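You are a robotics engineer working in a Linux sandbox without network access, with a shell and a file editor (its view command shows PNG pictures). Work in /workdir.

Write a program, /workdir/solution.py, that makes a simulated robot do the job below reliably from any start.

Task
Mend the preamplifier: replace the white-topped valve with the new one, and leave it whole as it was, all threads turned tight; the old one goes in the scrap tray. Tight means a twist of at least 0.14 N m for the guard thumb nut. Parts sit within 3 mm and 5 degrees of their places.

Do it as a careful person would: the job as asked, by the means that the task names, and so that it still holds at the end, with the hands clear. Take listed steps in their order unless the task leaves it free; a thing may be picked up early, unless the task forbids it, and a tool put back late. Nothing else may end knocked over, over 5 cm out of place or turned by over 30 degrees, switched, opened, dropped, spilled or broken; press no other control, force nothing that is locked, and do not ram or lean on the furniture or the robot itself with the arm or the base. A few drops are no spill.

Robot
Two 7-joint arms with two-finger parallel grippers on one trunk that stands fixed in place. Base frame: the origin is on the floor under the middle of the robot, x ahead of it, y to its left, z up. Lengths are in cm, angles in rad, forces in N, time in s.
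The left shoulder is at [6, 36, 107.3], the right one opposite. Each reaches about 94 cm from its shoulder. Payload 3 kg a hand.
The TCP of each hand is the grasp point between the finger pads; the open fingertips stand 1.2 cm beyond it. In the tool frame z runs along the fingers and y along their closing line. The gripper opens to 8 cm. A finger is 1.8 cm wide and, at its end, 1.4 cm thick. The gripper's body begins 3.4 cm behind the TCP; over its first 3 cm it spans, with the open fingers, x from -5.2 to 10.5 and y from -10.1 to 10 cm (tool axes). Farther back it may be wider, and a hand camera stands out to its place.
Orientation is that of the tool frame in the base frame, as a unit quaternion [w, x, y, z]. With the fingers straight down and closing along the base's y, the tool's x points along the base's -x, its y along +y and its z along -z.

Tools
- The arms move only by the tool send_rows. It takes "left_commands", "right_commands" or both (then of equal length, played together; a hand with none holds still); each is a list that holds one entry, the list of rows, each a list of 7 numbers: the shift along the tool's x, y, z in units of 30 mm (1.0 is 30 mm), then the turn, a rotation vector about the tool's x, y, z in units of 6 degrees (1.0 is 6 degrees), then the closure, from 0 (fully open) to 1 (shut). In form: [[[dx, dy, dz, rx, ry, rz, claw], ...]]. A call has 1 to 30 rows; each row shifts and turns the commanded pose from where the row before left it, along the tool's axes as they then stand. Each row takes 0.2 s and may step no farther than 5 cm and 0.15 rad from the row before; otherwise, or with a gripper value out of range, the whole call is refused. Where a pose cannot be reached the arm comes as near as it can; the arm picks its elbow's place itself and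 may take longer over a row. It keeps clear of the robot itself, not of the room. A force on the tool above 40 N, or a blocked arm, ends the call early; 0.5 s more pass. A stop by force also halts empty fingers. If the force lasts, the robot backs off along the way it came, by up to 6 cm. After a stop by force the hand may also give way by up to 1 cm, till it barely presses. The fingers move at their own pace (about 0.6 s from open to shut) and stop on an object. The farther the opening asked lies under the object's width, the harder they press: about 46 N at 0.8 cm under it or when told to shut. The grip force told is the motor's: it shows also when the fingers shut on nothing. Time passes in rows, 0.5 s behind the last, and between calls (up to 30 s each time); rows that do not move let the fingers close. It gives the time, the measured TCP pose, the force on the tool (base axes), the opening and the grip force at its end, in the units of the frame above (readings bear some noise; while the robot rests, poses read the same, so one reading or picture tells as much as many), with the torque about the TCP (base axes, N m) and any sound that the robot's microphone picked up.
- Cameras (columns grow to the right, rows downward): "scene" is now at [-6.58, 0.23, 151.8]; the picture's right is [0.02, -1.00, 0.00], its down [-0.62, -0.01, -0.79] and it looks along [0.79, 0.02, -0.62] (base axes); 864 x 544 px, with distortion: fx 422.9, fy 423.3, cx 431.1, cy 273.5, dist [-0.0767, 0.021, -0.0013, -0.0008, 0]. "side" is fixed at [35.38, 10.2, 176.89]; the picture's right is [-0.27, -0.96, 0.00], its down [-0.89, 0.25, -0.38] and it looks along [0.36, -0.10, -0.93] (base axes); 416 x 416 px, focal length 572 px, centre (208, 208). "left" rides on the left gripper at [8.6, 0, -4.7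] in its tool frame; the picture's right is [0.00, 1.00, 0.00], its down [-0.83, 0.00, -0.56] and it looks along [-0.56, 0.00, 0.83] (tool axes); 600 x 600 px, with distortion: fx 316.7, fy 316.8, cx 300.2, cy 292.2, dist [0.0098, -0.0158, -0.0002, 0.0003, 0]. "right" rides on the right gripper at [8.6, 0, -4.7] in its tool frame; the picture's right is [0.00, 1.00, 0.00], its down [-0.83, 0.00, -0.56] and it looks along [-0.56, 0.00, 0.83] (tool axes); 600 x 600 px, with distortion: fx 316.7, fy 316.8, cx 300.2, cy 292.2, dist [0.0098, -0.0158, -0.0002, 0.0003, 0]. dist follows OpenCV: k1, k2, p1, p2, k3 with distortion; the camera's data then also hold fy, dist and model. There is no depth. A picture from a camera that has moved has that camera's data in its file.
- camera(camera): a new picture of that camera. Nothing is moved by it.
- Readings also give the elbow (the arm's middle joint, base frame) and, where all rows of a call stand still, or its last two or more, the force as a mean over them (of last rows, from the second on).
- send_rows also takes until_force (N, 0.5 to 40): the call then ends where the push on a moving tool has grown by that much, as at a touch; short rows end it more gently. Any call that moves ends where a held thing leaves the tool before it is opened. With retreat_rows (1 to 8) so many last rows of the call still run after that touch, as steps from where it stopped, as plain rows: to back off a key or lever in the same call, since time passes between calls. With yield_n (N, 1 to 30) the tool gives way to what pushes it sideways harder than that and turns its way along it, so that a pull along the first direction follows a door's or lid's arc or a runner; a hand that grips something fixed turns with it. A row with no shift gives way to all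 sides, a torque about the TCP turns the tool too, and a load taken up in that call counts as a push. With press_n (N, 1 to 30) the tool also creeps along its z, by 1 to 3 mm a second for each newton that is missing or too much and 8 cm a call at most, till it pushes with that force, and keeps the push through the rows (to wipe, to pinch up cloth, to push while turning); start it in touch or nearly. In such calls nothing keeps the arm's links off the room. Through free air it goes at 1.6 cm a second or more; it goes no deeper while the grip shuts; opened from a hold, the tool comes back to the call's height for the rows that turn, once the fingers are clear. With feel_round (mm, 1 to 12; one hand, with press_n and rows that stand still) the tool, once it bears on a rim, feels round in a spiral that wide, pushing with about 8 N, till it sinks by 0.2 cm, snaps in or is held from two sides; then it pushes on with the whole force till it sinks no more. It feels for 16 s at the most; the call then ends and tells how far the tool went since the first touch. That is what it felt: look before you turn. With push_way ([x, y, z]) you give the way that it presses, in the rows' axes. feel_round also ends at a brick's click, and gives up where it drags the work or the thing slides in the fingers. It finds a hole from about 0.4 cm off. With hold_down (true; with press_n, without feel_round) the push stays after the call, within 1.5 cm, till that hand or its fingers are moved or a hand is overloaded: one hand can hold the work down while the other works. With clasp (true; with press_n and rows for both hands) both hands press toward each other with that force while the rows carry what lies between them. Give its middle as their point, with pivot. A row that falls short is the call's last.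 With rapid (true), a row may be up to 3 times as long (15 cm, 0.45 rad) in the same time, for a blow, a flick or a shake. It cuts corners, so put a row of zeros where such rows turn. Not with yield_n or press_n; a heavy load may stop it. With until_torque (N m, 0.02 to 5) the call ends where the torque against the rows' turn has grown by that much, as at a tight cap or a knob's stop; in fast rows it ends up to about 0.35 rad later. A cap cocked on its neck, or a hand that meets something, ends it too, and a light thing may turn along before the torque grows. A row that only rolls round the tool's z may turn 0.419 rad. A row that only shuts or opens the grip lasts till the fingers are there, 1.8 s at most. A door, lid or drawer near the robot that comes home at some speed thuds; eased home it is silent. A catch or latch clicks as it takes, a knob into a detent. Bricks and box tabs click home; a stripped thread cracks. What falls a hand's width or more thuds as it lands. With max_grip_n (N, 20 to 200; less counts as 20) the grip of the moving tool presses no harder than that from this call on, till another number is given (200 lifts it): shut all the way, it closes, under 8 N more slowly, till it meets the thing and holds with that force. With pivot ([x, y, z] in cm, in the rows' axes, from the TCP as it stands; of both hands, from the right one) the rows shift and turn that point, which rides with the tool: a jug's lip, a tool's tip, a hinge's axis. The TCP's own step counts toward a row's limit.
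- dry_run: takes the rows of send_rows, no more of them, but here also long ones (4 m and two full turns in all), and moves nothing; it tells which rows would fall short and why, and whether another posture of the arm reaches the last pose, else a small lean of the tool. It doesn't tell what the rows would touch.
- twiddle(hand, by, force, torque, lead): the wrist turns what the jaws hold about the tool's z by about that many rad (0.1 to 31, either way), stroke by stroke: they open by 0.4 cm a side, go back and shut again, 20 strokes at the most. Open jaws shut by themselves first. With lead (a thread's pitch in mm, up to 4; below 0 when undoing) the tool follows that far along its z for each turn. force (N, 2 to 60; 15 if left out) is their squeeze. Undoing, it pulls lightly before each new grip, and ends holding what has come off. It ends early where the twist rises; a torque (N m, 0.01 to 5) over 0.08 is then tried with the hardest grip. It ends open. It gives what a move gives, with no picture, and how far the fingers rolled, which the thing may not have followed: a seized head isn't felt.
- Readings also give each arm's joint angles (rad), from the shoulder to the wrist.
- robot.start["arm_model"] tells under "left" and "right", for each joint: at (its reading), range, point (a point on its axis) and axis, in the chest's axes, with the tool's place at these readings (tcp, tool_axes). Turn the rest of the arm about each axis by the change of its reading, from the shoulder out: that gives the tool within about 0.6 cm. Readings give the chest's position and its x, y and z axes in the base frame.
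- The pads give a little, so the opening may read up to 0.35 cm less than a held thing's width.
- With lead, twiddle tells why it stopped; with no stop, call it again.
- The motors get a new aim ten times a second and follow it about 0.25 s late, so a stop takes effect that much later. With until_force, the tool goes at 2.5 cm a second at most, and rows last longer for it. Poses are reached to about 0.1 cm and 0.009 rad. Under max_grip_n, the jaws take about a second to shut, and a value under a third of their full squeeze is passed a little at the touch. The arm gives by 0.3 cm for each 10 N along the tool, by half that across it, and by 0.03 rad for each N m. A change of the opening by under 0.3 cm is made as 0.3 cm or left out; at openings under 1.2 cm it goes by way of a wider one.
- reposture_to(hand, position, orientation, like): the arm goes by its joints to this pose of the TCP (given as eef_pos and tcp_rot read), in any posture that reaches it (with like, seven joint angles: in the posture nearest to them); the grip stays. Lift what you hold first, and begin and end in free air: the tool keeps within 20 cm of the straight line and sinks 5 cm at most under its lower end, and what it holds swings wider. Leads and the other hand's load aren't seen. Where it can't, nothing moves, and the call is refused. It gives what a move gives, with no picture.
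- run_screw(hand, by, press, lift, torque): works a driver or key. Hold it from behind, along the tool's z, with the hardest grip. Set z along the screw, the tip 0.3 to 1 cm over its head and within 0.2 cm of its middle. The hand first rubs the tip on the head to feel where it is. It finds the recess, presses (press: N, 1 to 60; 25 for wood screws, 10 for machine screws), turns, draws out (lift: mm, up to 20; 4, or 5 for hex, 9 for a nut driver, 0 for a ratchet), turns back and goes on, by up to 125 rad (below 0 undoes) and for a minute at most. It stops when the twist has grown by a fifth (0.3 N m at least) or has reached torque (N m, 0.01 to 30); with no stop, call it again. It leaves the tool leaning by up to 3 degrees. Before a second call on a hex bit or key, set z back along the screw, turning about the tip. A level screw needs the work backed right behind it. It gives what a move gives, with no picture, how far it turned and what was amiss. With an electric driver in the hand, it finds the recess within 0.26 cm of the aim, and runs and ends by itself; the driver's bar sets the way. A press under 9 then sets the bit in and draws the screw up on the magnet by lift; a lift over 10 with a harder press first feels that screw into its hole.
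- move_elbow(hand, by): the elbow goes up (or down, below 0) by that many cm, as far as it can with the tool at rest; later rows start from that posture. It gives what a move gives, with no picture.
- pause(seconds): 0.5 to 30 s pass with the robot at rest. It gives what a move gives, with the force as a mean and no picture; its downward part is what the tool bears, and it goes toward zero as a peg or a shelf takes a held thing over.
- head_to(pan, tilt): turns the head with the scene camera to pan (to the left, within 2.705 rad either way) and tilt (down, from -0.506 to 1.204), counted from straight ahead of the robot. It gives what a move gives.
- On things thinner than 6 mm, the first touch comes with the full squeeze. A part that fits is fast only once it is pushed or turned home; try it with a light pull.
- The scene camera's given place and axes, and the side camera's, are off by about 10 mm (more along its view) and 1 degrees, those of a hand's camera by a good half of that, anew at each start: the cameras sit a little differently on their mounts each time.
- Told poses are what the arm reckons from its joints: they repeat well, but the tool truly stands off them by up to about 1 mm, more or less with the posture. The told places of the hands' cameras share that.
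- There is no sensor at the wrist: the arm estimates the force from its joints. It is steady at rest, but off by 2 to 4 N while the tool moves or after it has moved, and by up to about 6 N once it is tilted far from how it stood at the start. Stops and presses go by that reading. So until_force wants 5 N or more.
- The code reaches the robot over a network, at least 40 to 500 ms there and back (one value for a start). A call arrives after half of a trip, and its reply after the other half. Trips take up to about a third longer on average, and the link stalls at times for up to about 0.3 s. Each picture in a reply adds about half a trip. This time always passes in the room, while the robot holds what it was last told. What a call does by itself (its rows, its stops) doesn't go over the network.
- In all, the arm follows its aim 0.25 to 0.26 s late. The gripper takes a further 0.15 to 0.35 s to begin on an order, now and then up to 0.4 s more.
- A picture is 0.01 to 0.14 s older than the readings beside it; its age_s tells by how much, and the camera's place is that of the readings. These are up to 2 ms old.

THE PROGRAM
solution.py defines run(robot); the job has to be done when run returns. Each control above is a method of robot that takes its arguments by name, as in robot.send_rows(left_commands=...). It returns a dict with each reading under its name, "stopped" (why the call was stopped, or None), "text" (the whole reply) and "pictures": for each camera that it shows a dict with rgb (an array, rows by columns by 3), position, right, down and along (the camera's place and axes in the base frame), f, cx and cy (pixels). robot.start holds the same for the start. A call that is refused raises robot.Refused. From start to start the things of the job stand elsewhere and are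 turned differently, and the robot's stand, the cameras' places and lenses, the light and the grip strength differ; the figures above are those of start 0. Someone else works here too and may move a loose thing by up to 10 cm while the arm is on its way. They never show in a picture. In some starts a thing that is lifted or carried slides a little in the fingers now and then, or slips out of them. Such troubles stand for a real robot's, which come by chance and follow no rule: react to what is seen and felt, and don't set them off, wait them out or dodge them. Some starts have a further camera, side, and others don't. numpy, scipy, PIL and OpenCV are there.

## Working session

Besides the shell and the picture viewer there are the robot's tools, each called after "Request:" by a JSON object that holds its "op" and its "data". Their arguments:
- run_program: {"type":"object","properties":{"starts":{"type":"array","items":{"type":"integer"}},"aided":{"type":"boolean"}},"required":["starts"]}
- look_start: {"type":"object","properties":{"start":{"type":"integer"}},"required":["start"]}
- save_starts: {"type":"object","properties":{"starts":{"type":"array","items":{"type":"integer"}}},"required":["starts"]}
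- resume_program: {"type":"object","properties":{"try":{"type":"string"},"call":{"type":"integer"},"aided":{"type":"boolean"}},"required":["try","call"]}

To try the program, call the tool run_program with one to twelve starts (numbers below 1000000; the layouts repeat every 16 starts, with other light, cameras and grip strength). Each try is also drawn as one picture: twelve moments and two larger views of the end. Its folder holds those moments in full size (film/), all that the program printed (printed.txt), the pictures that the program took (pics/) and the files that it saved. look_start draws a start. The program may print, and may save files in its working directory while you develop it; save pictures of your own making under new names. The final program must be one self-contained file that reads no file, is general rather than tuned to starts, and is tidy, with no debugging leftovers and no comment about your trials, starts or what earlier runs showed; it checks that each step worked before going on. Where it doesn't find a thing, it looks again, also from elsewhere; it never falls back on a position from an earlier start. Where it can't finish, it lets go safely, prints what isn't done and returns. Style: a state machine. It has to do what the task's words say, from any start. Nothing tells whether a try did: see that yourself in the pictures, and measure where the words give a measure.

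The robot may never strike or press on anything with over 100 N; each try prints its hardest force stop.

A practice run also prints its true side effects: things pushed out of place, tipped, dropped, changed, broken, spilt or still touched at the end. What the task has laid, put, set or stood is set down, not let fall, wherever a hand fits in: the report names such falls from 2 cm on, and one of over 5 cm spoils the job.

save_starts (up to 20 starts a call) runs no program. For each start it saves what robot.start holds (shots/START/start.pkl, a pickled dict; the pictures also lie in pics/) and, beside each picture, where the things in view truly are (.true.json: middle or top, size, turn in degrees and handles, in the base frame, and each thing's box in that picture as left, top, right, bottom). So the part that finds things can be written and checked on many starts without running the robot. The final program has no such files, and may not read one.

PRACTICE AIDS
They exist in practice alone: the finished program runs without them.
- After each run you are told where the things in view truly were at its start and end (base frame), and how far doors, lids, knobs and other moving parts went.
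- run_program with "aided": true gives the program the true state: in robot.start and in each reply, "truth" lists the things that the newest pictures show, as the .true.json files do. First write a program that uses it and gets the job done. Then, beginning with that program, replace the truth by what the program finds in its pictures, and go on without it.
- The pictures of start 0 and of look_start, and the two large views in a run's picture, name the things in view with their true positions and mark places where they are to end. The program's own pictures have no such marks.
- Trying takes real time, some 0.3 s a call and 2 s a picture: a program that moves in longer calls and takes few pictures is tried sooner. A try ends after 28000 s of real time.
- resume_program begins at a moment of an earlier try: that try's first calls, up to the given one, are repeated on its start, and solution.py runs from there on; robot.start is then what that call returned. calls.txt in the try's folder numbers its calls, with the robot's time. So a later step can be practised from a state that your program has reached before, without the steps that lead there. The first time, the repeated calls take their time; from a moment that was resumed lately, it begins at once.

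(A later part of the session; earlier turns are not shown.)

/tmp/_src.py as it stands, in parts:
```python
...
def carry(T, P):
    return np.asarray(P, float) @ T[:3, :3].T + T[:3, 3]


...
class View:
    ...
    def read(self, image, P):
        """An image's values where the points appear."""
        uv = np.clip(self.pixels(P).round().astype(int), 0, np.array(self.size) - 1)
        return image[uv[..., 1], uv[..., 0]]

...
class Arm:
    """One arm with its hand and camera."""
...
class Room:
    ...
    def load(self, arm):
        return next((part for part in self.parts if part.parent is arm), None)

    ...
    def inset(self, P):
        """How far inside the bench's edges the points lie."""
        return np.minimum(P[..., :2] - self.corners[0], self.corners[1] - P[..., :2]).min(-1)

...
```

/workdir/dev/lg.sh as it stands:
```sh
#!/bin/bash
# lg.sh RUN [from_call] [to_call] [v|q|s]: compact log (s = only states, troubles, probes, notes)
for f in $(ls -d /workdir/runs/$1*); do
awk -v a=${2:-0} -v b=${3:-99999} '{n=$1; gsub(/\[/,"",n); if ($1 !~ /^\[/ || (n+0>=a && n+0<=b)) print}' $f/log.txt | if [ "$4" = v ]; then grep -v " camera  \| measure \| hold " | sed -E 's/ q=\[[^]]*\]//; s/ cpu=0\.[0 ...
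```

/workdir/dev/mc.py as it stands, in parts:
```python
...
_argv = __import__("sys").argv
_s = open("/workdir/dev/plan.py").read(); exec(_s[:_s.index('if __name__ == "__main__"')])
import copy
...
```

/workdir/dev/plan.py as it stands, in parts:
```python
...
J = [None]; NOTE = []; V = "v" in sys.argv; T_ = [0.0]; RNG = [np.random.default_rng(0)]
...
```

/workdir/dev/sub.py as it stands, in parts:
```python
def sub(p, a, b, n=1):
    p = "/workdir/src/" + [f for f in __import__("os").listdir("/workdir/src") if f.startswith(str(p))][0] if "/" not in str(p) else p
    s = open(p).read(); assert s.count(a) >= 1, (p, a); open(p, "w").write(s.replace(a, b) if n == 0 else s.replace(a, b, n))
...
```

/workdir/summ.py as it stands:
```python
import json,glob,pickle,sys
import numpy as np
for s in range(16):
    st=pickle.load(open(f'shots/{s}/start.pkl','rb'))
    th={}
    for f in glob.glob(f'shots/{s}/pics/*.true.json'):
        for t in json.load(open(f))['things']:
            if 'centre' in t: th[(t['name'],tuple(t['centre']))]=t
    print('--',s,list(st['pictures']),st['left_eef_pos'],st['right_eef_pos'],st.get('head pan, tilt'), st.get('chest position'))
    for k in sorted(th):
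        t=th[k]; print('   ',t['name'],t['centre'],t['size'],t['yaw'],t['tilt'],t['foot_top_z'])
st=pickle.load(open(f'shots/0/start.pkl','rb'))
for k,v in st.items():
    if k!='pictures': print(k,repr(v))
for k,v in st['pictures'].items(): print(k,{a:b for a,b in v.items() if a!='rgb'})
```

```bash
cd /workdir && for n in 71 73 74; do echo "=== $n"; W=170 dev/lg.sh 039_start$n 0 9999 s | grep -v "seek\|NOT CONF" | head -32; done
```

```text
=== 71
[0 0s] STATE SURVEY
[21 42s] calibrated n=9 amp [66.09 10.03 79.9 ] 0.13 fix [-0.19 -0.08 -0.84] [ 0.02 -0.09 -0.17] ERR [-0.01 0.03 -0.12] yaw 0.1/-90.0 tilt 0.0/0
[37 72s] calibrated n=7 amp [66.13 10.09 79.97] -0.00 fix [-0.23 -0.33 0.49] [-0.38 0.29 0.27] ERR [ 0.03 0.09 -0.05] yaw -0.0/-90.0 tilt 0.0/0
[37 72s] calibrated n=7 amp [66.13 10.09 79.93] 0.01 fix [-0.23 -0.35 0.52] [-0.38 0.28 0.26] ERR [ 0.03 0.09 -0.09] yaw 0.0/-90.0 tilt 0.0/0
[37 72s] calibrated n=9 amp [66.09 10.03 79.93] 0.14 fix [-0.19 -0.05 -0.86] [ 0.02 -0.09 -0.17] ERR [-0.01 0.03 -0.09] yaw 0.1/-90.0 tilt 0.0/0
[37 72s] STATE STAND_VALVE
[51 106s] INJECT drop new valve near [-1.51 5.38 27.26]
[52 108s] NOTE heard: crash
[52 108s] TROUBLE STAND_VALVE: injected drop
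[57 116s] look_below new valve -> None [([800.0, -326.6, -6002.3], 29.0, 147)]
[69 148s] STATE STAND_VALVE
[69 148s] TROUBLE STAND_VALVE: not to be found: the new valve
[75 167s] look_below new valve -> None [([800.0, -326.6, -6002.3], 29.0, 147)]
[86 198s] STATE STAND_VALVE
[86 198s] TROUBLE STAND_VALVE: not to be found: the new valve
[91 216s] look_below new valve -> None [([800.0, -326.6, -6002.3], 29.0, 147)]
[102 247s] STATE STAND_VALVE
[102 247s] TROUBLE STAND_VALVE: not to be found: the new valve
[107 264s] look_below new valve -> None [([800.0, -326.6, -6002.3], 29.0, 147)]
[118 295s] STATE STAND_VALVE
[118 295s] TROUBLE STAND_VALVE: not to be found: the new valve
[123 311s] look_below new valve -> None [([800.0, -326.6, -6002.3], 29.0, 147)]
[134 342s] STATE STAND_VALVE
[134 342s] TROUBLE STAND_VALVE: not to be found: the new valve
[139 359s] look_below new valve -> None [([800.0, -326.6, -6002.3], 29.0, 147)]
[151 392s] STATE STAND_VALVE
[151 392s] TROUBLE STAND_VALVE: not to be found: the new valve
[156 409s] look_below new valve -> None [([800.0, -326.6, -6002.3], 29.0, 147)]
[167 439s] STATE STAND_VALVE
[167 439s] TROUBLE STAND_VALVE: not to be found: the new valve
[172 456s] look_below new valve -> None [([800.0, -326.6, -6002.3], 29.0, 147)]
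[181 480s] look_below new valve -> None [([800.0, -326.6, -6002.3], 29.0, 147)]
=== 73
[0 0s] STATE SURVEY
[19 28s] calibrated n=9 amp [71.11 0.06 79.95] 0.03 fix [ 1.06 0.07 -0.08] [-0.33 -0.02 0.45] ERR [ 0.01 0.06 -0.07] yaw 0.0/-90.0 tilt 0.0/0
[34 56s] calibrated n=7 amp [71.17 0.03 80. ] -0.05 fix [ 0.46 0.24 -0.45] [-0.25 0.53 0.04] ERR [ 0.07 0.03 -0.02] yaw -0.1/-90.0 tilt 0.0/0
[34 56s] calibrated n=7 amp [71.17 0.03 79.97] -0.05 fix [ 0.45 0.23 -0.43] [-0.24 0.54 0.03] ERR [ 0.07 0.03 -0.05] yaw -0.1/-90.0 tilt 0.0/0
[34 56s] calibrated n=9 amp [71.11 0.07 79.97] 0.03 fix [ 1.06 0.08 -0.1 ] [-0.34 -0.01 0.46] ERR [ 0.01 0.07 -0.05] yaw 0.0/-90.0 tilt 0.0/0
[34 56s] STATE STAND_VALVE
[50 96s] let go new valve [67.31 25.94 81.65] [67.31 25.94 81.7 ]
[52 99s] STATE STAND_VALVE
[68 140s] vantage holder [-6.4 7.69 -1. ]
[70 142s] SLIDE new valve move=[-0.26 0. 0. ] belief ERR [ 0.13 -0. -0.1 ] yaw -50.5/121.0 tilt 0.3/0
[76 156s] felt round [0.25, 0.06, -1.03]
[76 156s] sink new valve True off=[ 0.29 0.07 -0.17] yaw=-0.50
[76 156s] let go new valve [73.69 13.82 80.4 ] [73.4 13.75 80.57]
[78 159s] STATE UNDO_NUTS
[95 383s] NOTE heard: thud, thud
[95 383s] INJECT drop left nut near [ 0.29 18.49 13.65]
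[96 384s] NOTE heard: thud
[96 384s] TROUBLE UNDO_NUTS: injected drop
[101 392s] look_below left nut -> None [([47.0, 6.7, 0.7], -166.0, 180), ([71.1, -5.6, 95.1], -90.0, 0)]
[109 409s] STATE UNDO_NUTS
[109 409s] TROUBLE UNDO_NUTS: not to be found: the left nut
[113 421s] look_below left nut -> None [([47.0, 6.7, 0.7], -166.0, 180), ([71.1, -5.6, 95.1], -90.0, 0)]
[121 439s] STATE UNDO_NUTS
[121 439s] TROUBLE UNDO_NUTS: not to be found: the left nut
[125 450s] look_below left nut -> None [([47.0, 6.7, 0.7], -166.0, 180), ([71.1, -5.6, 95.1], -90.0, 0)]
[133 468s] STATE UNDO_NUTS
[133 468s] TROUBLE UNDO_NUTS: not to be found: the left nut
[137 479s] look_below left nut -> None [([47.0, 6.7, 0.7], -166.0, 180), ([71.1, -5.6, 95.1], -90.0, 0)]
[145 498s] STATE UNDO_NUTS
[145 498s] TROUBLE UNDO_NUTS: not to be found: the left nut
[149 509s] look_below left nut -> None [([47.0, 6.7, 0.7], -166.0, 180), ([71.1, -5.6, 95.1], -90.0, 0)]
[157 527s] STATE UNDO_NUTS
=== 74
[0 0s] STATE SURVEY
[19 25s] calibrated n=9 amp [71.09 10.07 79.99] 0.11 fix [ 0.61 -0.26 0.39] [-0.19 -0.08 0.12] ERR [-0.01 0.07 -0.03] yaw 0.1/-90.0 tilt 0.0/0
[34 47s] calibrated n=7 amp [71.11 10.15 79.91] 0.02 fix [ 0.22 -0.25 0.17] [-0.11 -0.17 0.16] ERR [ 0.01 0.15 -0.11] yaw 0.0/-90.0 tilt 0.0/0
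[34 47s] calibrated n=7 amp [71.1 10.14 79.95] 0.02 fix [ 0.22 -0.23 0.14] [-0.13 -0.17 0.16] ERR [-0. 0.14 -0.07] yaw 0.0/-90.0 tilt 0.0/0
[34 47s] calibrated n=9 amp [71.09 10.07 79.95] 0.11 fix [ 0.61 -0.28 0.42] [-0.18 -0.08 0.12] ERR [-0.01 0.07 -0.07] yaw 0.1/-90.0 tilt 0.0/0
[34 47s] STATE STAND_VALVE
[51 85s] let go new valve [75.41 33.97 81.68] [75.41 33.97 81.67]
[53 88s] STATE STAND_VALVE
[68 111s] vantage holder [-3.86 5.84 0. ]
[75 120s] sink new valve True off=[ 0.08 -0.05 0.32] yaw=-0.05
[75 120s] let go new valve [72.77 25.12 80.87] [72.69 25.17 80.55]
[77 123s] STATE UNDO_NUTS
[95 340s] NOTE heard: thud, thud
[95 340s] INJECT drop left nut near [-1.07 16.72 16.53]
[96 341s] TROUBLE UNDO_NUTS: injected drop
[101 348s] look_below left nut -> None [([15.8, -4.3, 5.6], -124.0, 90), ([71.1, 4.4, 95.1], -90.0, 0)]
[109 364s] STATE UNDO_NUTS
[109 364s] TROUBLE UNDO_NUTS: not to be found: the left nut
[113 375s] look_below left nut -> None [([15.8, -4.3, 5.6], -124.0, 90), ([71.1, 4.4, 95.1], -90.0, 0)]
[121 391s] STATE UNDO_NUTS
[121 391s] TROUBLE UNDO_NUTS: not to be found: the left nut
[125 401s] look_below left nut -> None [([15.8, -4.3, 5.6], -124.0, 90), ([71.1, 4.4, 95.1], -90.0, 0)]
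[133 417s] STATE UNDO_NUTS
[133 417s] TROUBLE UNDO_NUTS: not to be found: the left nut
[137 428s] look_below left nut -> None [([15.8, -4.3, 5.6], -124.0, 90), ([71.1, 4.4, 95.1], -90.0, 0)]
[145 443s] STATE UNDO_NUTS
[145 443s] TROUBLE UNDO_NUTS: not to be found: the left nut
[149 454s] look_below left nut -> None [([15.8, -4.3, 5.6], -124.0, 90), ([71.1, 4.4, 95.1], -90.0, 0)]
[157 469s] STATE UNDO_NUTS
[157 469s] TROUBLE UNDO_NUTS: not to be found: the left nut
[161 480s] look_below left nut -> None [([15.8, -4.3, 5.6], -124.0, 90), ([71.1, 4.4, 95.1], -90.0, 0)]
[169 496s] STATE UNDO_NUTS
```

```bash
cd /workdir && for f in runs/039_start*/log.txt; do echo "== $f $(grep -m1 calibrated $f | sed -E 's/.*amp (\[[^]]*\]).*/\1/')"; awk '/INJECT/{print; n=1; next} n&&/look_below/{print; n=0}' $f | sed -E 's/  +/ /g' | cut -c1-170; done
```

```text
== runs/039_start71/log.txt [66.09 10.03 79.9 ]
[51 106s] INJECT drop new valve near [-1.51 5.38 27.26]
[57 116s] look_below new valve -> None [([800.0, -326.6, -6002.3], 29.0, 147)]
== runs/039_start72/log.txt [76.13 15.01 80.01]
[47 93s] INJECT drop new valve near [-3.02 21.47 5.66]
[53 103s] look_below new valve -> None [([73.6, 36.0, 81.5], -81.0, 93)]
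[110 398s] INJECT drop left nut near [-1.79 23.03 4.92]
[116 407s] look_below left nut -> None [([74.4, 33.5, 80.7], 116.0, 0), ([76.1, 9.4, 95.1], -90.0, 0)]
[136 632s] INJECT drop right nut near [ -1.09 -12.61 16.23]
[142 643s] look_below right nut -> None [([74.4, 33.5, 80.7], 116.0, 0), ([75.2, 4.7, 80.7], 53.0, 0)]
[188 727s] INJECT drop old valve near [ -3.99 -25.82 18.65]
[195 741s] look_below old valve -> None [([73.9, -9.8, 81.5], -113.0, 93)]
[370 1133s] INJECT drop new valve near [ 3.06 14.35 23.76]
[376 1143s] look_below new valve -> None [([72.3, 31.1, 81.5], -80.0, 93)]
== runs/039_start73/log.txt [71.11  0.06 79.95]
[95 383s] INJECT drop left nut near [ 0.29 18.49 13.65]
[101 392s] look_below left nut -> None [([47.0, 6.7, 0.7], -166.0, 180), ([71.1, -5.6, 95.1], -90.0, 0)]
== runs/039_start74/log.txt [71.09 10.07 79.99]
[95 340s] INJECT drop left nut near [-1.07 16.72 16.53]
[101 348s] look_below left nut -> None [([15.8, -4.3, 5.6], -124.0, 90), ([71.1, 4.4, 95.1], -90.0, 0)]
== runs/039_start75/log.txt [61.11 14.96 79.87]
[124 623s] INJECT drop guard plate near [ 0.33 32.14 4.49]
[130 632s] look_below guard plate -> None [([61.4, 44.0, 80.5], -25.0, 0)]
== runs/039_start76/log.txt [76.14 10.07 80.01]
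[74 320s] INJECT drop left nut near [-1.03 17.39 16.46]
[80 329s] look_below left nut -> None [([75.5, 19.6, 80.7], 154.0, 0), ([76.1, 4.4, 95.1], -90.0, 0)]
[129 613s] INJECT drop shield near [-0.36 6.68 27.06]
[135 622s] look_below shield -> None [([76.1, 10.0, 88.9], -87.0, 0)]
== runs/039_start77/log.txt [71.07 15.01 79.8 ]
== runs/039_start78/log.txt [71.12  4.96 79.87]
[92 561s] INJECT drop right nut near [ 0.14 14.28 19.35]
[98 571s] look_below right nut -> None [([69.5, 33.2, 80.7], 117.0, 0), ([71.0, 8.2, 95.1], 98.0, 0)]
[144 662s] INJECT drop shield near [ 2.09 11.03 36.07]
[150 671s] look_below shield -> None [([71.6, 10.3, 88.8], -63.0, 0)]
== runs/039_start79/log.txt [76.16  5.06 80.01]
[46 80s] INJECT drop new valve near [-1.04 23.86 8.95]
[52 90s] look_below new valve -> None [([81.4, 23.4, 81.5], 151.0, 93)]
[173 684s] INJECT drop shield near [-0.75 16.79 27.15]
[179 692s] look_below shield -> None [([-11.5, 58.2, 2.0], 132.0, 90)]
== runs/039_start80/log.txt [76.04  4.98 79.93]
[202 723s] INJECT drop shield near [ 1.81 9.84 30.5 ]
[208 730s] look_below shield -> None [([82.5, 15.7, 83.3], 139.0, 110)]
[417 1296s] INJECT drop left nut near [-0.88 15.24 19.4 ]
[423 1303s] look_below left nut -> None [([75.1, 22.5, 80.7], 3.0, 0), ([76.0, -0.7, 95.1], 46.0, 0)]
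== runs/039_start82/log.txt [76.12  4.92 79.92]
[144 664s] INJECT drop old valve near [ -2.32 -12.51 21.7 ]
[151 679s] look_below old valve -> None [([807.9, -431.4, -5998.6], 29.0, 59)]
== runs/039_start86/log.txt [70.99  9.89 79.85]
[154 639s] INJECT drop guard plate near [-1.61 36.19 15.19]
[160 648s] look_below guard plate -> None [([68.3, 42.1, 81.4], -47.0, 7)]
[217 766s] INJECT drop old valve near [ -3.01 -19.64 21.98]
[224 779s] look_below old valve -> None [([805.7, -424.2, -5997.6], -175.0, 28)]
```

```bash
cd /workdir && W=200 dev/lg.sh 039_start71 44 52 v; echo; W=200 dev/lg.sh 039_start82 138 146 v; echo;  W=200 dev/lg.sh 039_start86 211 219 v; echo; W=200 dev/lg.sh 039_start72 182 190 v; echo; W=200 dev/lg.sh 039_start72 366 372 v
```

```text
[44 94s] l rows 4 {'until_force': 6.0} p=[62.71 -7.55 81.37] yaw=16.5 lean=14.0 F=[ 1.5 -0.1 -0.6] Mz=0.13 gap=4.61
[45 95s] l rows 2 p=[62.69 -7.55 81.58] yaw=16.7 lean=14.5 F=[ 1.1 0. -0.9] Mz=-0.06 gap=4.61
[46 96s] l rows 1 p=[62.69 -7.55 81.56] yaw=16.7 lean=14.5 F=[ 1. 0.1 -1. ] Mz=-0.08 gap=2.7
[47 99s] l rows 10 p=[62.74 -7.53 84.02] yaw=16.7 lean=14.4 F=[ 0. 0.7 -1.2] Mz=-0.10 gap=2.7
[48 100s] l rows 3 p=[62.77 -7.55 85.52] yaw=16.7 lean=14.4 F=[ 0.4 -0.2 -0.5] Mz=-0.12 gap=2.7
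[50 105s] l rows 16 p=[ 62.87 7.08 109.82] yaw=45.4 lean=35.9 F=[-1.1 -0.9 0.4] Mz=0.04 gap=2.7
[51 106s] l rows 4 p=[ 63.29 14.44 109.8 ] yaw=53.1 lean=54.3 F=[-1.4 -1.3 1.2] Mz=0.25 gap=3.89
[51 106s] INJECT drop new valve near [-1.51 5.38 27.26]
[52 108s] NOTE heard: crash
[52 108s] l rows 1 p=[ 63.33 14.55 109.72] yaw=53.2 lean=54.4 F=[-1.8 -1. 1.3] Mz=0.31 gap=0.0 heard: crash
[52 108s] TROUBLE STAND_VALVE: injected drop

[138 652s] l rows 2 p=[76.16 4.97 90.56] yaw=50.1 lean=0.2 F=[-0.4 0.4 0.8] Mz=0.09 gap=4.6
[139 654s] l rows 1 p=[76.11 5.02 90.56] yaw=50.0 lean=0.1 F=[-7.6 3.8 3.4] Mz=0.00 gap=2.72
[140 657s] NOTE heard: pop
[140 657s] l rows 10 p=[76.17 4.98 93.01] yaw=50.0 lean=0.1 F=[-0.4 0.8 -1.9] Mz=0.24 gap=2.72 heard: pop
[141 658s] l rows 4 p=[76.13 5.05 95.52] yaw=50.0 lean=0.1 F=[-0.2 -0.2 -1.7] Mz=-0.01 gap=2.72
[143 662s] l rows 12 p=[ 74.57 -2.86 103.96] yaw=-3.2 lean=13.6 F=[ 0.2 0.7 -1.7] Mz=-0.03 gap=2.72
[144 664s] NOTE heard: thud
[144 664s] l rows 4 p=[ 73.79 -6.84 103.78] yaw=-28.6 lean=19.8 F=[ 0.2 0.4 -1.2] Mz=0.13 gap=3.92 heard: thud
[144 664s] INJECT drop old valve near [ -2.32 -12.51 21.7 ]
[145 666s] l rows 1 p=[ 73.87 -6.78 103.83] yaw=-28.5 lean=19.7 F=[ 0.1 -0.6 -1.4] Mz=0.18 gap=0.0
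[145 666s] TROUBLE SCRAP_VALVE: injected drop
[146 667s] NOTE heard: crash
[146 667s] l rows 1 p=[ 73.87 -6.78 103.83] yaw=-28.5 lean=19.7 F=[ 0. -0.5 -1.4] Mz=0.18 gap=3.92 heard: crash

[212 756s] l rows 1 p=[71.08 10.05 90.49] yaw=50.1 lean=0.5 F=[1. 0.1 1. ] Mz=0.12 gap=2.71
[213 758s] NOTE heard: pop
[213 758s] l rows 10 p=[71.02 10.07 92.9 ] yaw=50.1 lean=0.4 F=[-1. 0.2 -1.1] Mz=-0.05 gap=2.71 heard: pop
[214 760s] l rows 4 p=[71.05 10.09 95.54] yaw=50.1 lean=0.4 F=[-1.2 0.8 -2.1] Mz=-0.11 gap=2.71
[216 764s] l rows 16 p=[ 68.68 -4.07 103.76] yaw=-28.2 lean=20.2 F=[ 0.5 0.2 -0.9] Mz=0.10 gap=2.71
[217 766s] NOTE heard: crash, thud
[217 766s] l rows 4 p=[ 67.99 -8.75 103.91] yaw=-54.0 lean=27.0 F=[ 0.4 2. -1.1] Mz=0.05 gap=3.89 heard: crash, thud
[217 766s] INJECT drop old valve near [ -3.01 -19.64 21.98]
[218 767s] l rows 1 p=[ 67.98 -8.77 103.86] yaw=-53.9 lean=27.1 F=[ 0.6 1. -1.5] Mz=0.05 gap=0.0
[218 767s] TROUBLE SCRAP_VALVE: injected drop
[219 769s] l rows 1 p=[ 67.98 -8.77 103.86] yaw=-53.9 lean=27.1 F=[ 0.6 1.1 -1.5] Mz=0.05 gap=3.89

[183 717s] l rows 1 p=[76.12 15.12 90.71] yaw=-129.9 lean=0.3 F=[-0.1 -0.8 -0.1] Mz=0.19 gap=2.7
[184 720s] NOTE heard: pop
[184 720s] l rows 10 p=[76.06 15.15 93.08] yaw=-129.9 lean=0.3 F=[ 0.4 -0.3 -0.7] Mz=-0.04 gap=2.7 heard: pop
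[185 722s] l rows 4 p=[76.1 15.13 95.76] yaw=-129.9 lean=0.3 F=[ 1.5 0.9 -1.6] Mz=0.10 gap=2.7
[187 725s] l rows 10 p=[ 73.09 -3.3 103.97] yaw=-101.3 lean=26.2 F=[-0.4 -1.1 -1.2] Mz=0.00 gap=2.7
[188 727s] NOTE heard: thud
[188 727s] l rows 4 p=[ 72.09 -9.4 100.57] yaw=-90.0 lean=34.6 F=[ 1.7 -0.6 -0.8] Mz=-0.08 gap=3.91 heard: thud
[188 727s] INJECT drop old valve near [ -3.99 -25.82 18.65]
[189 728s] l rows 1 p=[ 72.07 -9.42 100.53] yaw=-90.1 lean=34.7 F=[ 2.2 -0.3 -0.8] Mz=-0.09 gap=0.0
[189 728s] TROUBLE SCRAP_VALVE: injected drop
[190 730s] l rows 1 p=[ 72.07 -9.43 100.53] yaw=-90.1 lean=34.7 F=[ 2.3 -0.1 -0.5] Mz=-0.10 gap=3.91

[366 1128s] l rows 10 p=[79.02 29.42 89.13] yaw=-93.1 lean=0.2 F=[ 1.7 0.2 -1.9] Mz=0.04 gap=2.7
[367 1130s] l rows 3 p=[79.09 29.42 90.72] yaw=-93.2 lean=0.2 F=[-0.3 0.3 0. ] Mz=0.06 gap=2.7
[369 1132s] l rows 2 p=[79.06 29.45 96.93] yaw=-93.2 lean=0.2 F=[ 1. 0.2 -0.4] Mz=0.19 gap=2.7
[370 1133s] NOTE heard: thud
[370 1133s] l rows 4 p=[ 79.17 29.36 106.14] yaw=-93.1 lean=0.2 F=[ 0.1 -0.7 0.4] Mz=0.17 gap=3.91 heard: thud
[370 1133s] INJECT drop new valve near [ 3.06 14.35 23.76]
[371 1134s] l rows 1 p=[ 79.17 29.36 106.13] yaw=-93.1 lean=0.2 F=[ 0.6 -0.3 0.4] Mz=0.17 gap=0.0
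[371 1134s] TROUBLE FIT_VALVE: injected drop
[372 1136s] l rows 1 p=[ 79.17 29.36 106.13] yaw=-93.1 lean=0.2 F=[ 0.3 -0.4 0.3] Mz=0.17 gap=3.91
```

```bash
cd /workdir && cat dev/plan.py && cat dev/sub.py && python3 dev/summ.py 2>/dev/null | head -40
```

```text
"""kinematic rehearsal of the whole job: plan.py LAYOUTS [seed] [v]"""
exec(open("/workdir/dev/off.py").read())
import time, io, contextlib, traceback
J = [None]; NOTE = []; V = "v" in sys.argv; T_ = [0.0]; RNG = [np.random.default_rng(0)]
def play(self, poses, **o):
    j = J[0]; poses = list(poses)
    keep, self.elbow_room = self.elbow_room, self.elbow_room + 3
    q, room, fore, halts = self.trace(poses, self.reading("joint angles"))
    self.elbow_room = keep
    if halts: NOTE.append('ELBOWOUT')
    if room.min() < 0.02: NOTE.append(f"JOINT {self.name} {room.min():.2f} {q} at {poses[-1][:3, 3]}")
    load = j.room.load(self)
    c = j.room.clearance(self, np.array(poses), self.gap)[0].min()
    if c < 0.25: NOTE.append(f"CLOSE {self.name} {c:.2f} at {poses[-1][:3, 3]}")
    put(self, poses[-1], q); T_[0] += 0.2 * len(poses) + 0.7
    self.readings["text"] = "snap"
    if V: print("   ", self.name, len(poses), poses[-1][:3, 3], f"yaw {heading(-poses[-1][:3, 0]):.0f} lean {between(poses[-1][:3, 2], -EZ):.0f} room {room.min():.2f} clear {c:.1f}")
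Arm.play = play
def call(self, tool, **k):
    if tool == "reposture_to": put(self, self.home, self.home_joints); NOTE.append("repost")
    if tool == "move_elbow": put(self, self.pose, self.chain.elbow_up(self.reading("joint angles")[None])[0]); NOTE.append("elb")
    return {"text": "come off torque asked", "stopped": "x" if tool == "twiddle" else None}
Arm.call = call
def jaws(self, gap):
    self.claw = float(np.clip(1 - gap / 8, 0, 1)); self.readings[f"{self.name}_finger_gap"] = gap or W[0]
Arm.jaws = jaws; W = [2.0]
_c = Worker.close_on
def close_on(self, arm, part, grip): W[0] = grip.width; _c(self, arm, part, grip)
Worker.close_on = close_on
def feel(self, goal, cm=0.2):
    load = J[0].room.load(self)
    if cm <= 0.2 and load: goal = raised(goal, 0.55)
    self.play(path(self.pose, goal, cm=cm)[0]); return False
Arm.feel = feel
class Blind:
    tints = {"wood": None}
    def shows(s, P, b=()): return np.zeros(len(P), bool)
Worker.look = lambda s, arm: Blind()
Worker.review = lambda s, arm, wanted=None, view=None: Blind()
Worker.seek = lambda s, *a: True
Job.tray_is_filled = lambda s: True
Job.proves_tight = lambda s, arm: True
Worker.check_hold = lambda s, arm, view=None: None
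Worker.take_stock = lambda s, *a: None
Worker.measure = lambda s, views, part, *a, **k: (part.pose, 0.7)
def find_stripe(s, arm):
    for yaw in (0, 75, -75, -135, 130):
        if s.gaze(arm, carry(s.new.pose, (0, 0, 3)), yaw, 17) is None: NOTE.append(f"nogaze{yaw}")
    if not getattr(s, "rolled", 0): s.new.pose = s.new.pose @ turn(EZ, RNG[0].uniform(0, 360)); s.rolled = 1
    return True
Job.find_stripe = find_stripe
_v = Worker.vantage
def vantage(s, arm, part):
    r = _v(s, arm, part); T = arm.pose
    if apart(r, T)[0] > 0.1: NOTE.append(f"V{part.name[0]}{(r[:3, 3] - T[:3, 3]).round().astype(int).tolist()}".replace(" ", ""))
    return r
Worker.vantage = vantage
_w = Room.wriggle
Room.wriggle = lambda s, arm: (NOTE.append("WRIGGLE"), _w(s, arm))[1]
if hasattr(Job, "inspect"): Job.inspect = lambda s: State.DONE
_lg = Worker.let_go
def let_go(s, part, parent, T, lift):
    NOTE.append(f"{part.parent.name[0]}:{part.name.split()[0]}" + (f"@{(part.middle - s.amp.pose[:3, 3])[:2].round().astype(int).tolist()}".replace(" ", "") if parent is None else ""))
    _lg(s, part, parent, T, lift)
Worker.let_go = let_go
_dr = Worker.drag
def drag(s, part, *x): a = part.middle; _dr(s, part, *x); part.lost = False; NOTE.append(f'DRAG{(part.middle - a)[:2]}')
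Worker.drag = drag
def jostle(j, part, rng):
    for _ in range(200):
        a, r = rng.uniform(0, 6.28), rng.uniform(3, 10); T = shift(r * np.cos(a), r * np.sin(a)) @ part.pose; P = carry(T, part.kind.skin)
        if j.room.inset(P).min() > 1 and KDTree(j.room.obstacles(j.arms[0], [part, *j.arms])).query(P)[0].min() > 1.5 and min(np.linalg.norm((T[:3, 3] - a.shoulder)[:2]) for a in j.arms) < 80:
            part.pose = T; return
if __name__ == "__main__":
  seed = int(sys.argv[2]) if len(sys.argv) > 2 and sys.argv[2].isdigit() else 0
  for n in eval(sys.argv[1]):
    J[0] = j = load(f"/workdir/dev/st/{n}.pkl", n); NOTE.clear(); T_[0] = 0; t = time.process_time(); RNG[0] = rng = np.random.default_rng(seed * 100 + n)
    if seed:
        for p in (j.new, j.holder, j.tray): jostle(j, p, rng)
    out = io.StringIO()
    with contextlib.redirect_stdout(sys.stdout if V else out):
        try: j.run(State.STAND_VALVE)
        except Exception: traceback.print_exc(file=sys.stdout)
    lines = Counter(l for l in out.getvalue().split("\n") if l and "mended" not in l)
    print(n, f"cpu {time.process_time() - t:.0f} t {T_[0]:.0f}", " ".join(NOTE)[:420], "".join(f"\n      {c}x {l[:150]}" for l, c in lines.items()), flush=True)
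def sub(p, a, b, n=1):
    p = "/workdir/src/" + [f for f in __import__("os").listdir("/workdir/src") if f.startswith(str(p))][0] if "/" not in str(p) else p
    s = open(p).read(); assert s.count(a) >= 1, (p, a); open(p, "w").write(s.replace(a, b) if n == 0 else s.replace(a, b, n))
def span(p, a, b, new):
    p = "/workdir/src/" + [f for f in __import__("os").listdir("/workdir/src") if f.startswith(str(p))][0] if "/" not in str(p) else p
    s = open(p).read(); i = s.index(a); k = s.index(b, i) if b else len(s); open(p, "w").write(s[:i] + new + s[k:])
```

```bash
cd /workdir && python3 - <<'E'
exec(open('dev/sub.py').read())
sub('/workdir/dev/plan.py', 'def jostle(', '''HS = []
_f = Arm.follow
def follow(s, poses):
    part = J[0].room.load(s)
    if part and len(poses):
        P = carry(part.local, part.kind.middle); M = np.array(poses)[:, :3, :3] @ P + np.array(poses)[:, :3, 3]
        HS.append(f"{s.name[0]}{part.name[:3]}:{len(poses)}/{(M[:, 2] - 80).mean():.0f}/{(M[:, 2] - 80).max():.0f}/i{J[0].room.inset(M).min():.0f}")
    _f(s, poses)
Arm.follow = follow
def jostle(''')
sub('/workdir/dev/plan.py', '    lines = Counter(', '    if os.environ.get("H"): print("   ", " ".join(HS)); HS.clear()\n    lines = Counter(')
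E
export OMP_NUM_THREADS=1; (H=1 python3 dev/plan.py "range(8)" > /tmp/p0.txt &  H=1 python3 dev/plan.py "range(8,16)" > /tmp/p1.txt; wait); cat /tmp/p0.txt /tmp/p1.txt | cut -c1-330
```

```text
    lnew:37/9/10/i6 llef:17/15/19/i6 rrig:15/14/19/i8 lgua:17/15/19/i8 lshi:22/24/27/i6 lold:29/21/22/i4 rold:11/11/14/i5 lnew:30/24/38/i5 lshi:19/28/37/i7 lgua:17/16/19/i8 rrig:15/16/19/i8 llef:11/17/19/i7
0 cpu 10 t 319 Vh[-4,6,-1] l:new l:left@[-2,23] r:right@[0,-37] l:guard@[0,31] l:shield@[-2,39] r:old elb l:new l:shield Vp[-5,0,0] l:guard 
    lnew:24/8/9/i11 llef:13/14/19/i8 lrig:11/14/19/i6 lgua:22/16/19/i6 lshi:17/24/31/i8 lold:16/20/22/i4 rold:12/11/14/i5 lnew:22/24/39/i8 lshi:17/26/32/i8 lgua:22/18/19/i6 lrig:10/16/19/i7 llef:13/16/19/i3
1 cpu 7 t 296 Vh[-5,9,0] l:new l:left@[0,27] l:right@[-2,-19] l:guard@[-2,41] l:shield@[4,-15] repost r:old elb elb l:new l:shield Vp[-5,0,0] l:guard repost 
    lnew:8/5/6/i9 lnew:25/12/17/i7 llef:29/19/26/i6 rrig:14/12/19/i8 lgua:22/20/31/i3 lshi:19/26/36/i8 lold:29/21/22/i4 rold:11/11/14/i5 lnew:19/19/24/i7 lshi:18/28/37/i8 lgua:22/21/31/i3 rrig:14/14/19/i8 llef:14/17/19/i7
2 cpu 16 t 347 l:new@[1,28] Vh[-4,6,0] l:new l:left@[-2,34] r:right@[6,-42] l:guard@[0,44] l:shield@[0,28] r:old elb l:new l:shield Vp[-5,0,0] l:guard 
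    lnew:27/9/10/i2 llef:15/15/19/i6 lrig:20/16/19/i2 lgua:18/14/19/i8 lshi:12/23/31/i6 lold:29/21/22/i4 rold:12/11/14/i5 lnew:18/19/24/i8 lshi:12/25/32/i7 lgua:18/16/19/i8 lrig:15/16/19/i7 llef:11/17/19/i7
3 cpu 9 t 303 Vh[-8,3,0] l:new l:left@[-2,21] l:right@[-2,27] l:guard@[0,35] l:shield@[-2,-15] repost r:old elb l:new l:shield Vp[-5,0,0] l:guard 
    lnew:24/8/9/i10 llef:17/15/19/i6 rrig:14/15/19/i8 lgua:18/18/26/i8 lshi:18/26/36/i6 lold:29/21/22/i4 rold:12/11/14/i5 lnew:21/17/19/i4 lshi:17/26/32/i8 lgua:18/19/26/i8 rrig:14/17/19/i8 llef:12/18/22/i7
4 cpu 9 t 316 elb Vh[-4,6,0] l:new l:left@[-2,22] r:right@[0,-36] l:guard@[0,30] l:shield@[4,22] r:old elb l:new l:shield Vp[-5,0,0] l:guard 
    lnew:40/6/6/i3 lnew:22/7/9/i9 llef:13/14/19/i8 lrig:11/14/19/i6 lgua:19/14/19/i3 lshi:16/26/36/i8 lold:29/21/22/i4 rold:12/11/14/i5 lnew:24/24/38/i8 lshi:14/25/32/i8 lgua:19/16/19/i3 rrig:10/16/19/i7 llef:13/16/19/i8
5 cpu 10 t 328 l:new@[3,24] Vh[-6,3,-1] l:new l:left@[0,28] l:right@[-2,-16] l:guard@[0,44] l:shield@[6,22] repost r:old elb l:new l:shield Vp[-5,0,0] l:guard 
    rnew:24/15/19/i9 rnew:17/11/15/i4 lnew:26/22/27/i4 llef:14/15/19/i7 lrig:15/15/19/i6 lgua:17/15/19/i4 lshi:12/23/31/i7 lold:16/20/22/i4 rold:11/12/14/i6 lnew:19/20/24/i8 lshi:12/25/32/i7 lgua:17/16/19/i4 rrig:15/17/19/i6 llef:13/16/19/i7
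6 cpu 12 t 333 r:new@[2,-21] elb l:new l:left@[-2,27] l:right@[-2,-21] l:guard@[0,35] l:shield@[-2,-15] r:old l:new l:shield Vp[-5,0,0] l:guard 
    lnew:34/23/30/i6 llef:11/14/19/i8 lrig:11/14/19/i6 lgua:19/14/19/i4 lshi:17/24/31/i8 lold:16/20/22/i4 rold:12/11/14/i5 lnew:22/24/38/i6 lshi:17/26/32/i8 lgua:19/15/19/i4 rrig:10/16/19/i7 llef:11/17/19/i8
7 cpu 13 t 304 Vh[-5,7,0] l:new l:left@[0,23] l:right@[-2,-19] l:guard@[2,31] l:shield@[4,-15] repost r:old elb elb l:new l:shield Vp[-5,0,0] l:guard 
    lnew:47/6/6/i2 lnew:23/21/36/i9 llef:13/14/19/i8 lrig:10/13/19/i6 lgua:18/14/19/i8 lshi:16/26/36/i6 lold:16/20/22/i4 rold:11/11/14/i5 lnew:18/20/24/i8 lshi:14/25/32/i7 lgua:18/16/19/i8 lrig:10/16/19/i7 llef:13/16/19/i8
8 cpu 9 t 320 l:new@[1,24] Vh[-6,3,-1] l:new l:left@[0,28] l:right@[-2,-18] l:guard@[0,36] l:shield@[-2,22] repost r:old elb l:new l:shield Vp[-5,0,0] l:guard 
    lnew:7/5/6/i8 lnew:56/14/16/i3 llef:14/16/22/i4 rrig:15/14/19/i8 lgua:17/16/22/i8 lshi:18/26/36/i8 lold:29/21/22/i4 rold:12/11/14/i5 lnew:26/21/24/i8 lshi:17/26/32/i8 lgua:17/18/22/i8 rrig:13/14/19/i8 llef:12/16/19/i8
9 cpu 15 t 341 l:new@[0,26] Vh[-6,8,0] l:new l:left@[0,26] r:right@[8,-38] l:guard@[0,34] l:shield@[6,22] repost r:old elb l:new l:shield Vp[-5,0,0] l:guard 
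    lnew:6/5/6/i5 lnew:21/7/9/i9 llef:13/15/19/i8 lrig:32/17/19/i6 lgua:17/15/19/i4 lshi:23/24/27/i6 lold:16/20/22/i4 rold:13/11/14/i5 lnew:23/21/24/i8 lshi:23/26/28/i6 lgua:17/16/19/i4 rrig:10/16/19/i7 llef:11/17/19/i8
10 cpu 13 t 328 l:new@[1,23] elb Vh[-4,6,0] l:new l:left@[0,25] l:right@[-2,-17] l:guard@[0,33] l:shield@[-2,43] r:old elb l:new l:shield Vp[-5,0,0] l:guard 
    lnew:5/5/6/i5 lnew:22/7/9/i9 llef:11/14/19/i6 lrig:15/15/19/i6 lgua:19/14/19/i4 lshi:12/23/31/i6 lold:16/20/22/i4 rold:12/11/14/i5 lnew:16/16/19/i4 lshi:12/25/32/i7 lgua:19/15/19/i4 lrig:15/17/19/i6 llef:11/17/19/i7
11 cpu 26 t 307 l:new@[1,25] l:new WRIGGLE l:left@[-2,23] l:right@[-2,-21] l:guard@[2,31] l:shield@[-2,-15] repost r:old elb l:new l:shield Vp[-5,0,0] l:guard 
      1x Trying to undo the thumb nuts: the left arm has no free way
    lnew:23/7/9/i7 llef:13/15/19/i6 lrig:21/15/19/i7 lgua:23/14/19/i3 lshi:21/24/27/i7 lold:16/20/22/i4 rold:11/11/14/i5 lnew:17/19/24/i8 lshi:19/28/37/i7 lgua:23/15/19/i3 lrig:16/17/19/i7 llef:11/17/19/i7
12 cpu 8 t 301 l:new l:left@[-2,24] l:right@[-2,30] l:guard@[2,48] l:shield@[-2,38] repost r:old elb l:new l:shield Vp[-5,0,0] l:guard 
    lnew:57/16/19/i5 llef:17/16/19/i6 lrig:16/20/31/i7 lgua:18/14/19/i3 lshi:14/26/36/i7 lold:16/20/22/i4 rold:12/11/14/i5 lnew:27/21/24/i8 lshi:15/25/28/i6 lgua:18/16/19/i3 lrig:11/17/19/i7 llef:13/16/19/i7
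13 cpu 11 t 297 Vh[-7,7,-1] l:new l:left@[-2,28] l:right@[-2,-20] l:guard@[0,36] l:shield@[-2,-14] r:old elb nogaze130 l:new l:shield Vp[-5,0,0] l:guard 
    lnew:22/7/9/i5 llef:13/14/19/i8 lrig:17/15/19/i6 lgua:23/16/19/i8 lshi:16/26/36/i6 lold:16/20/22/i4 rold:11/11/14/i5 lnew:22/24/38/i8 lshi:14/25/32/i7 lgua:23/17/19/i8 lrig:17/16/19/i7 llef:13/16/19/i8
14 cpu 6 t 294 elb Vh[-3,7,0] l:new l:left@[0,29] l:right@[-2,35] l:guard@[0,43] l:shield@[-2,23] r:old elb l:new l:shield Vp[-5,0,0] l:guard 
    lnew:10/7/9/i8 lnew:19/14/21/i8 llef:39/15/19/i8 rrig:15/14/19/i8 lgua:17/15/19/i4 lshi:23/29/42/i6 lold:16/20/22/i4 rold:11/11/14/i5 lnew:38/22/24/i8 lshi:23/30/43/i7 lgua:17/16/19/i4 rrig:15/16/19/i8 llef:13/16/19/i8
15 cpu 11 t 349 l:new@[0,30] Vh[-4,9,0] l:new l:left@[0,28] elb repost r:right@[6,-36] l:guard@[0,36] l:shield@[-2,46] r:old elb l:new l:shield Vp[-5,0,0] l:guard repost 
```

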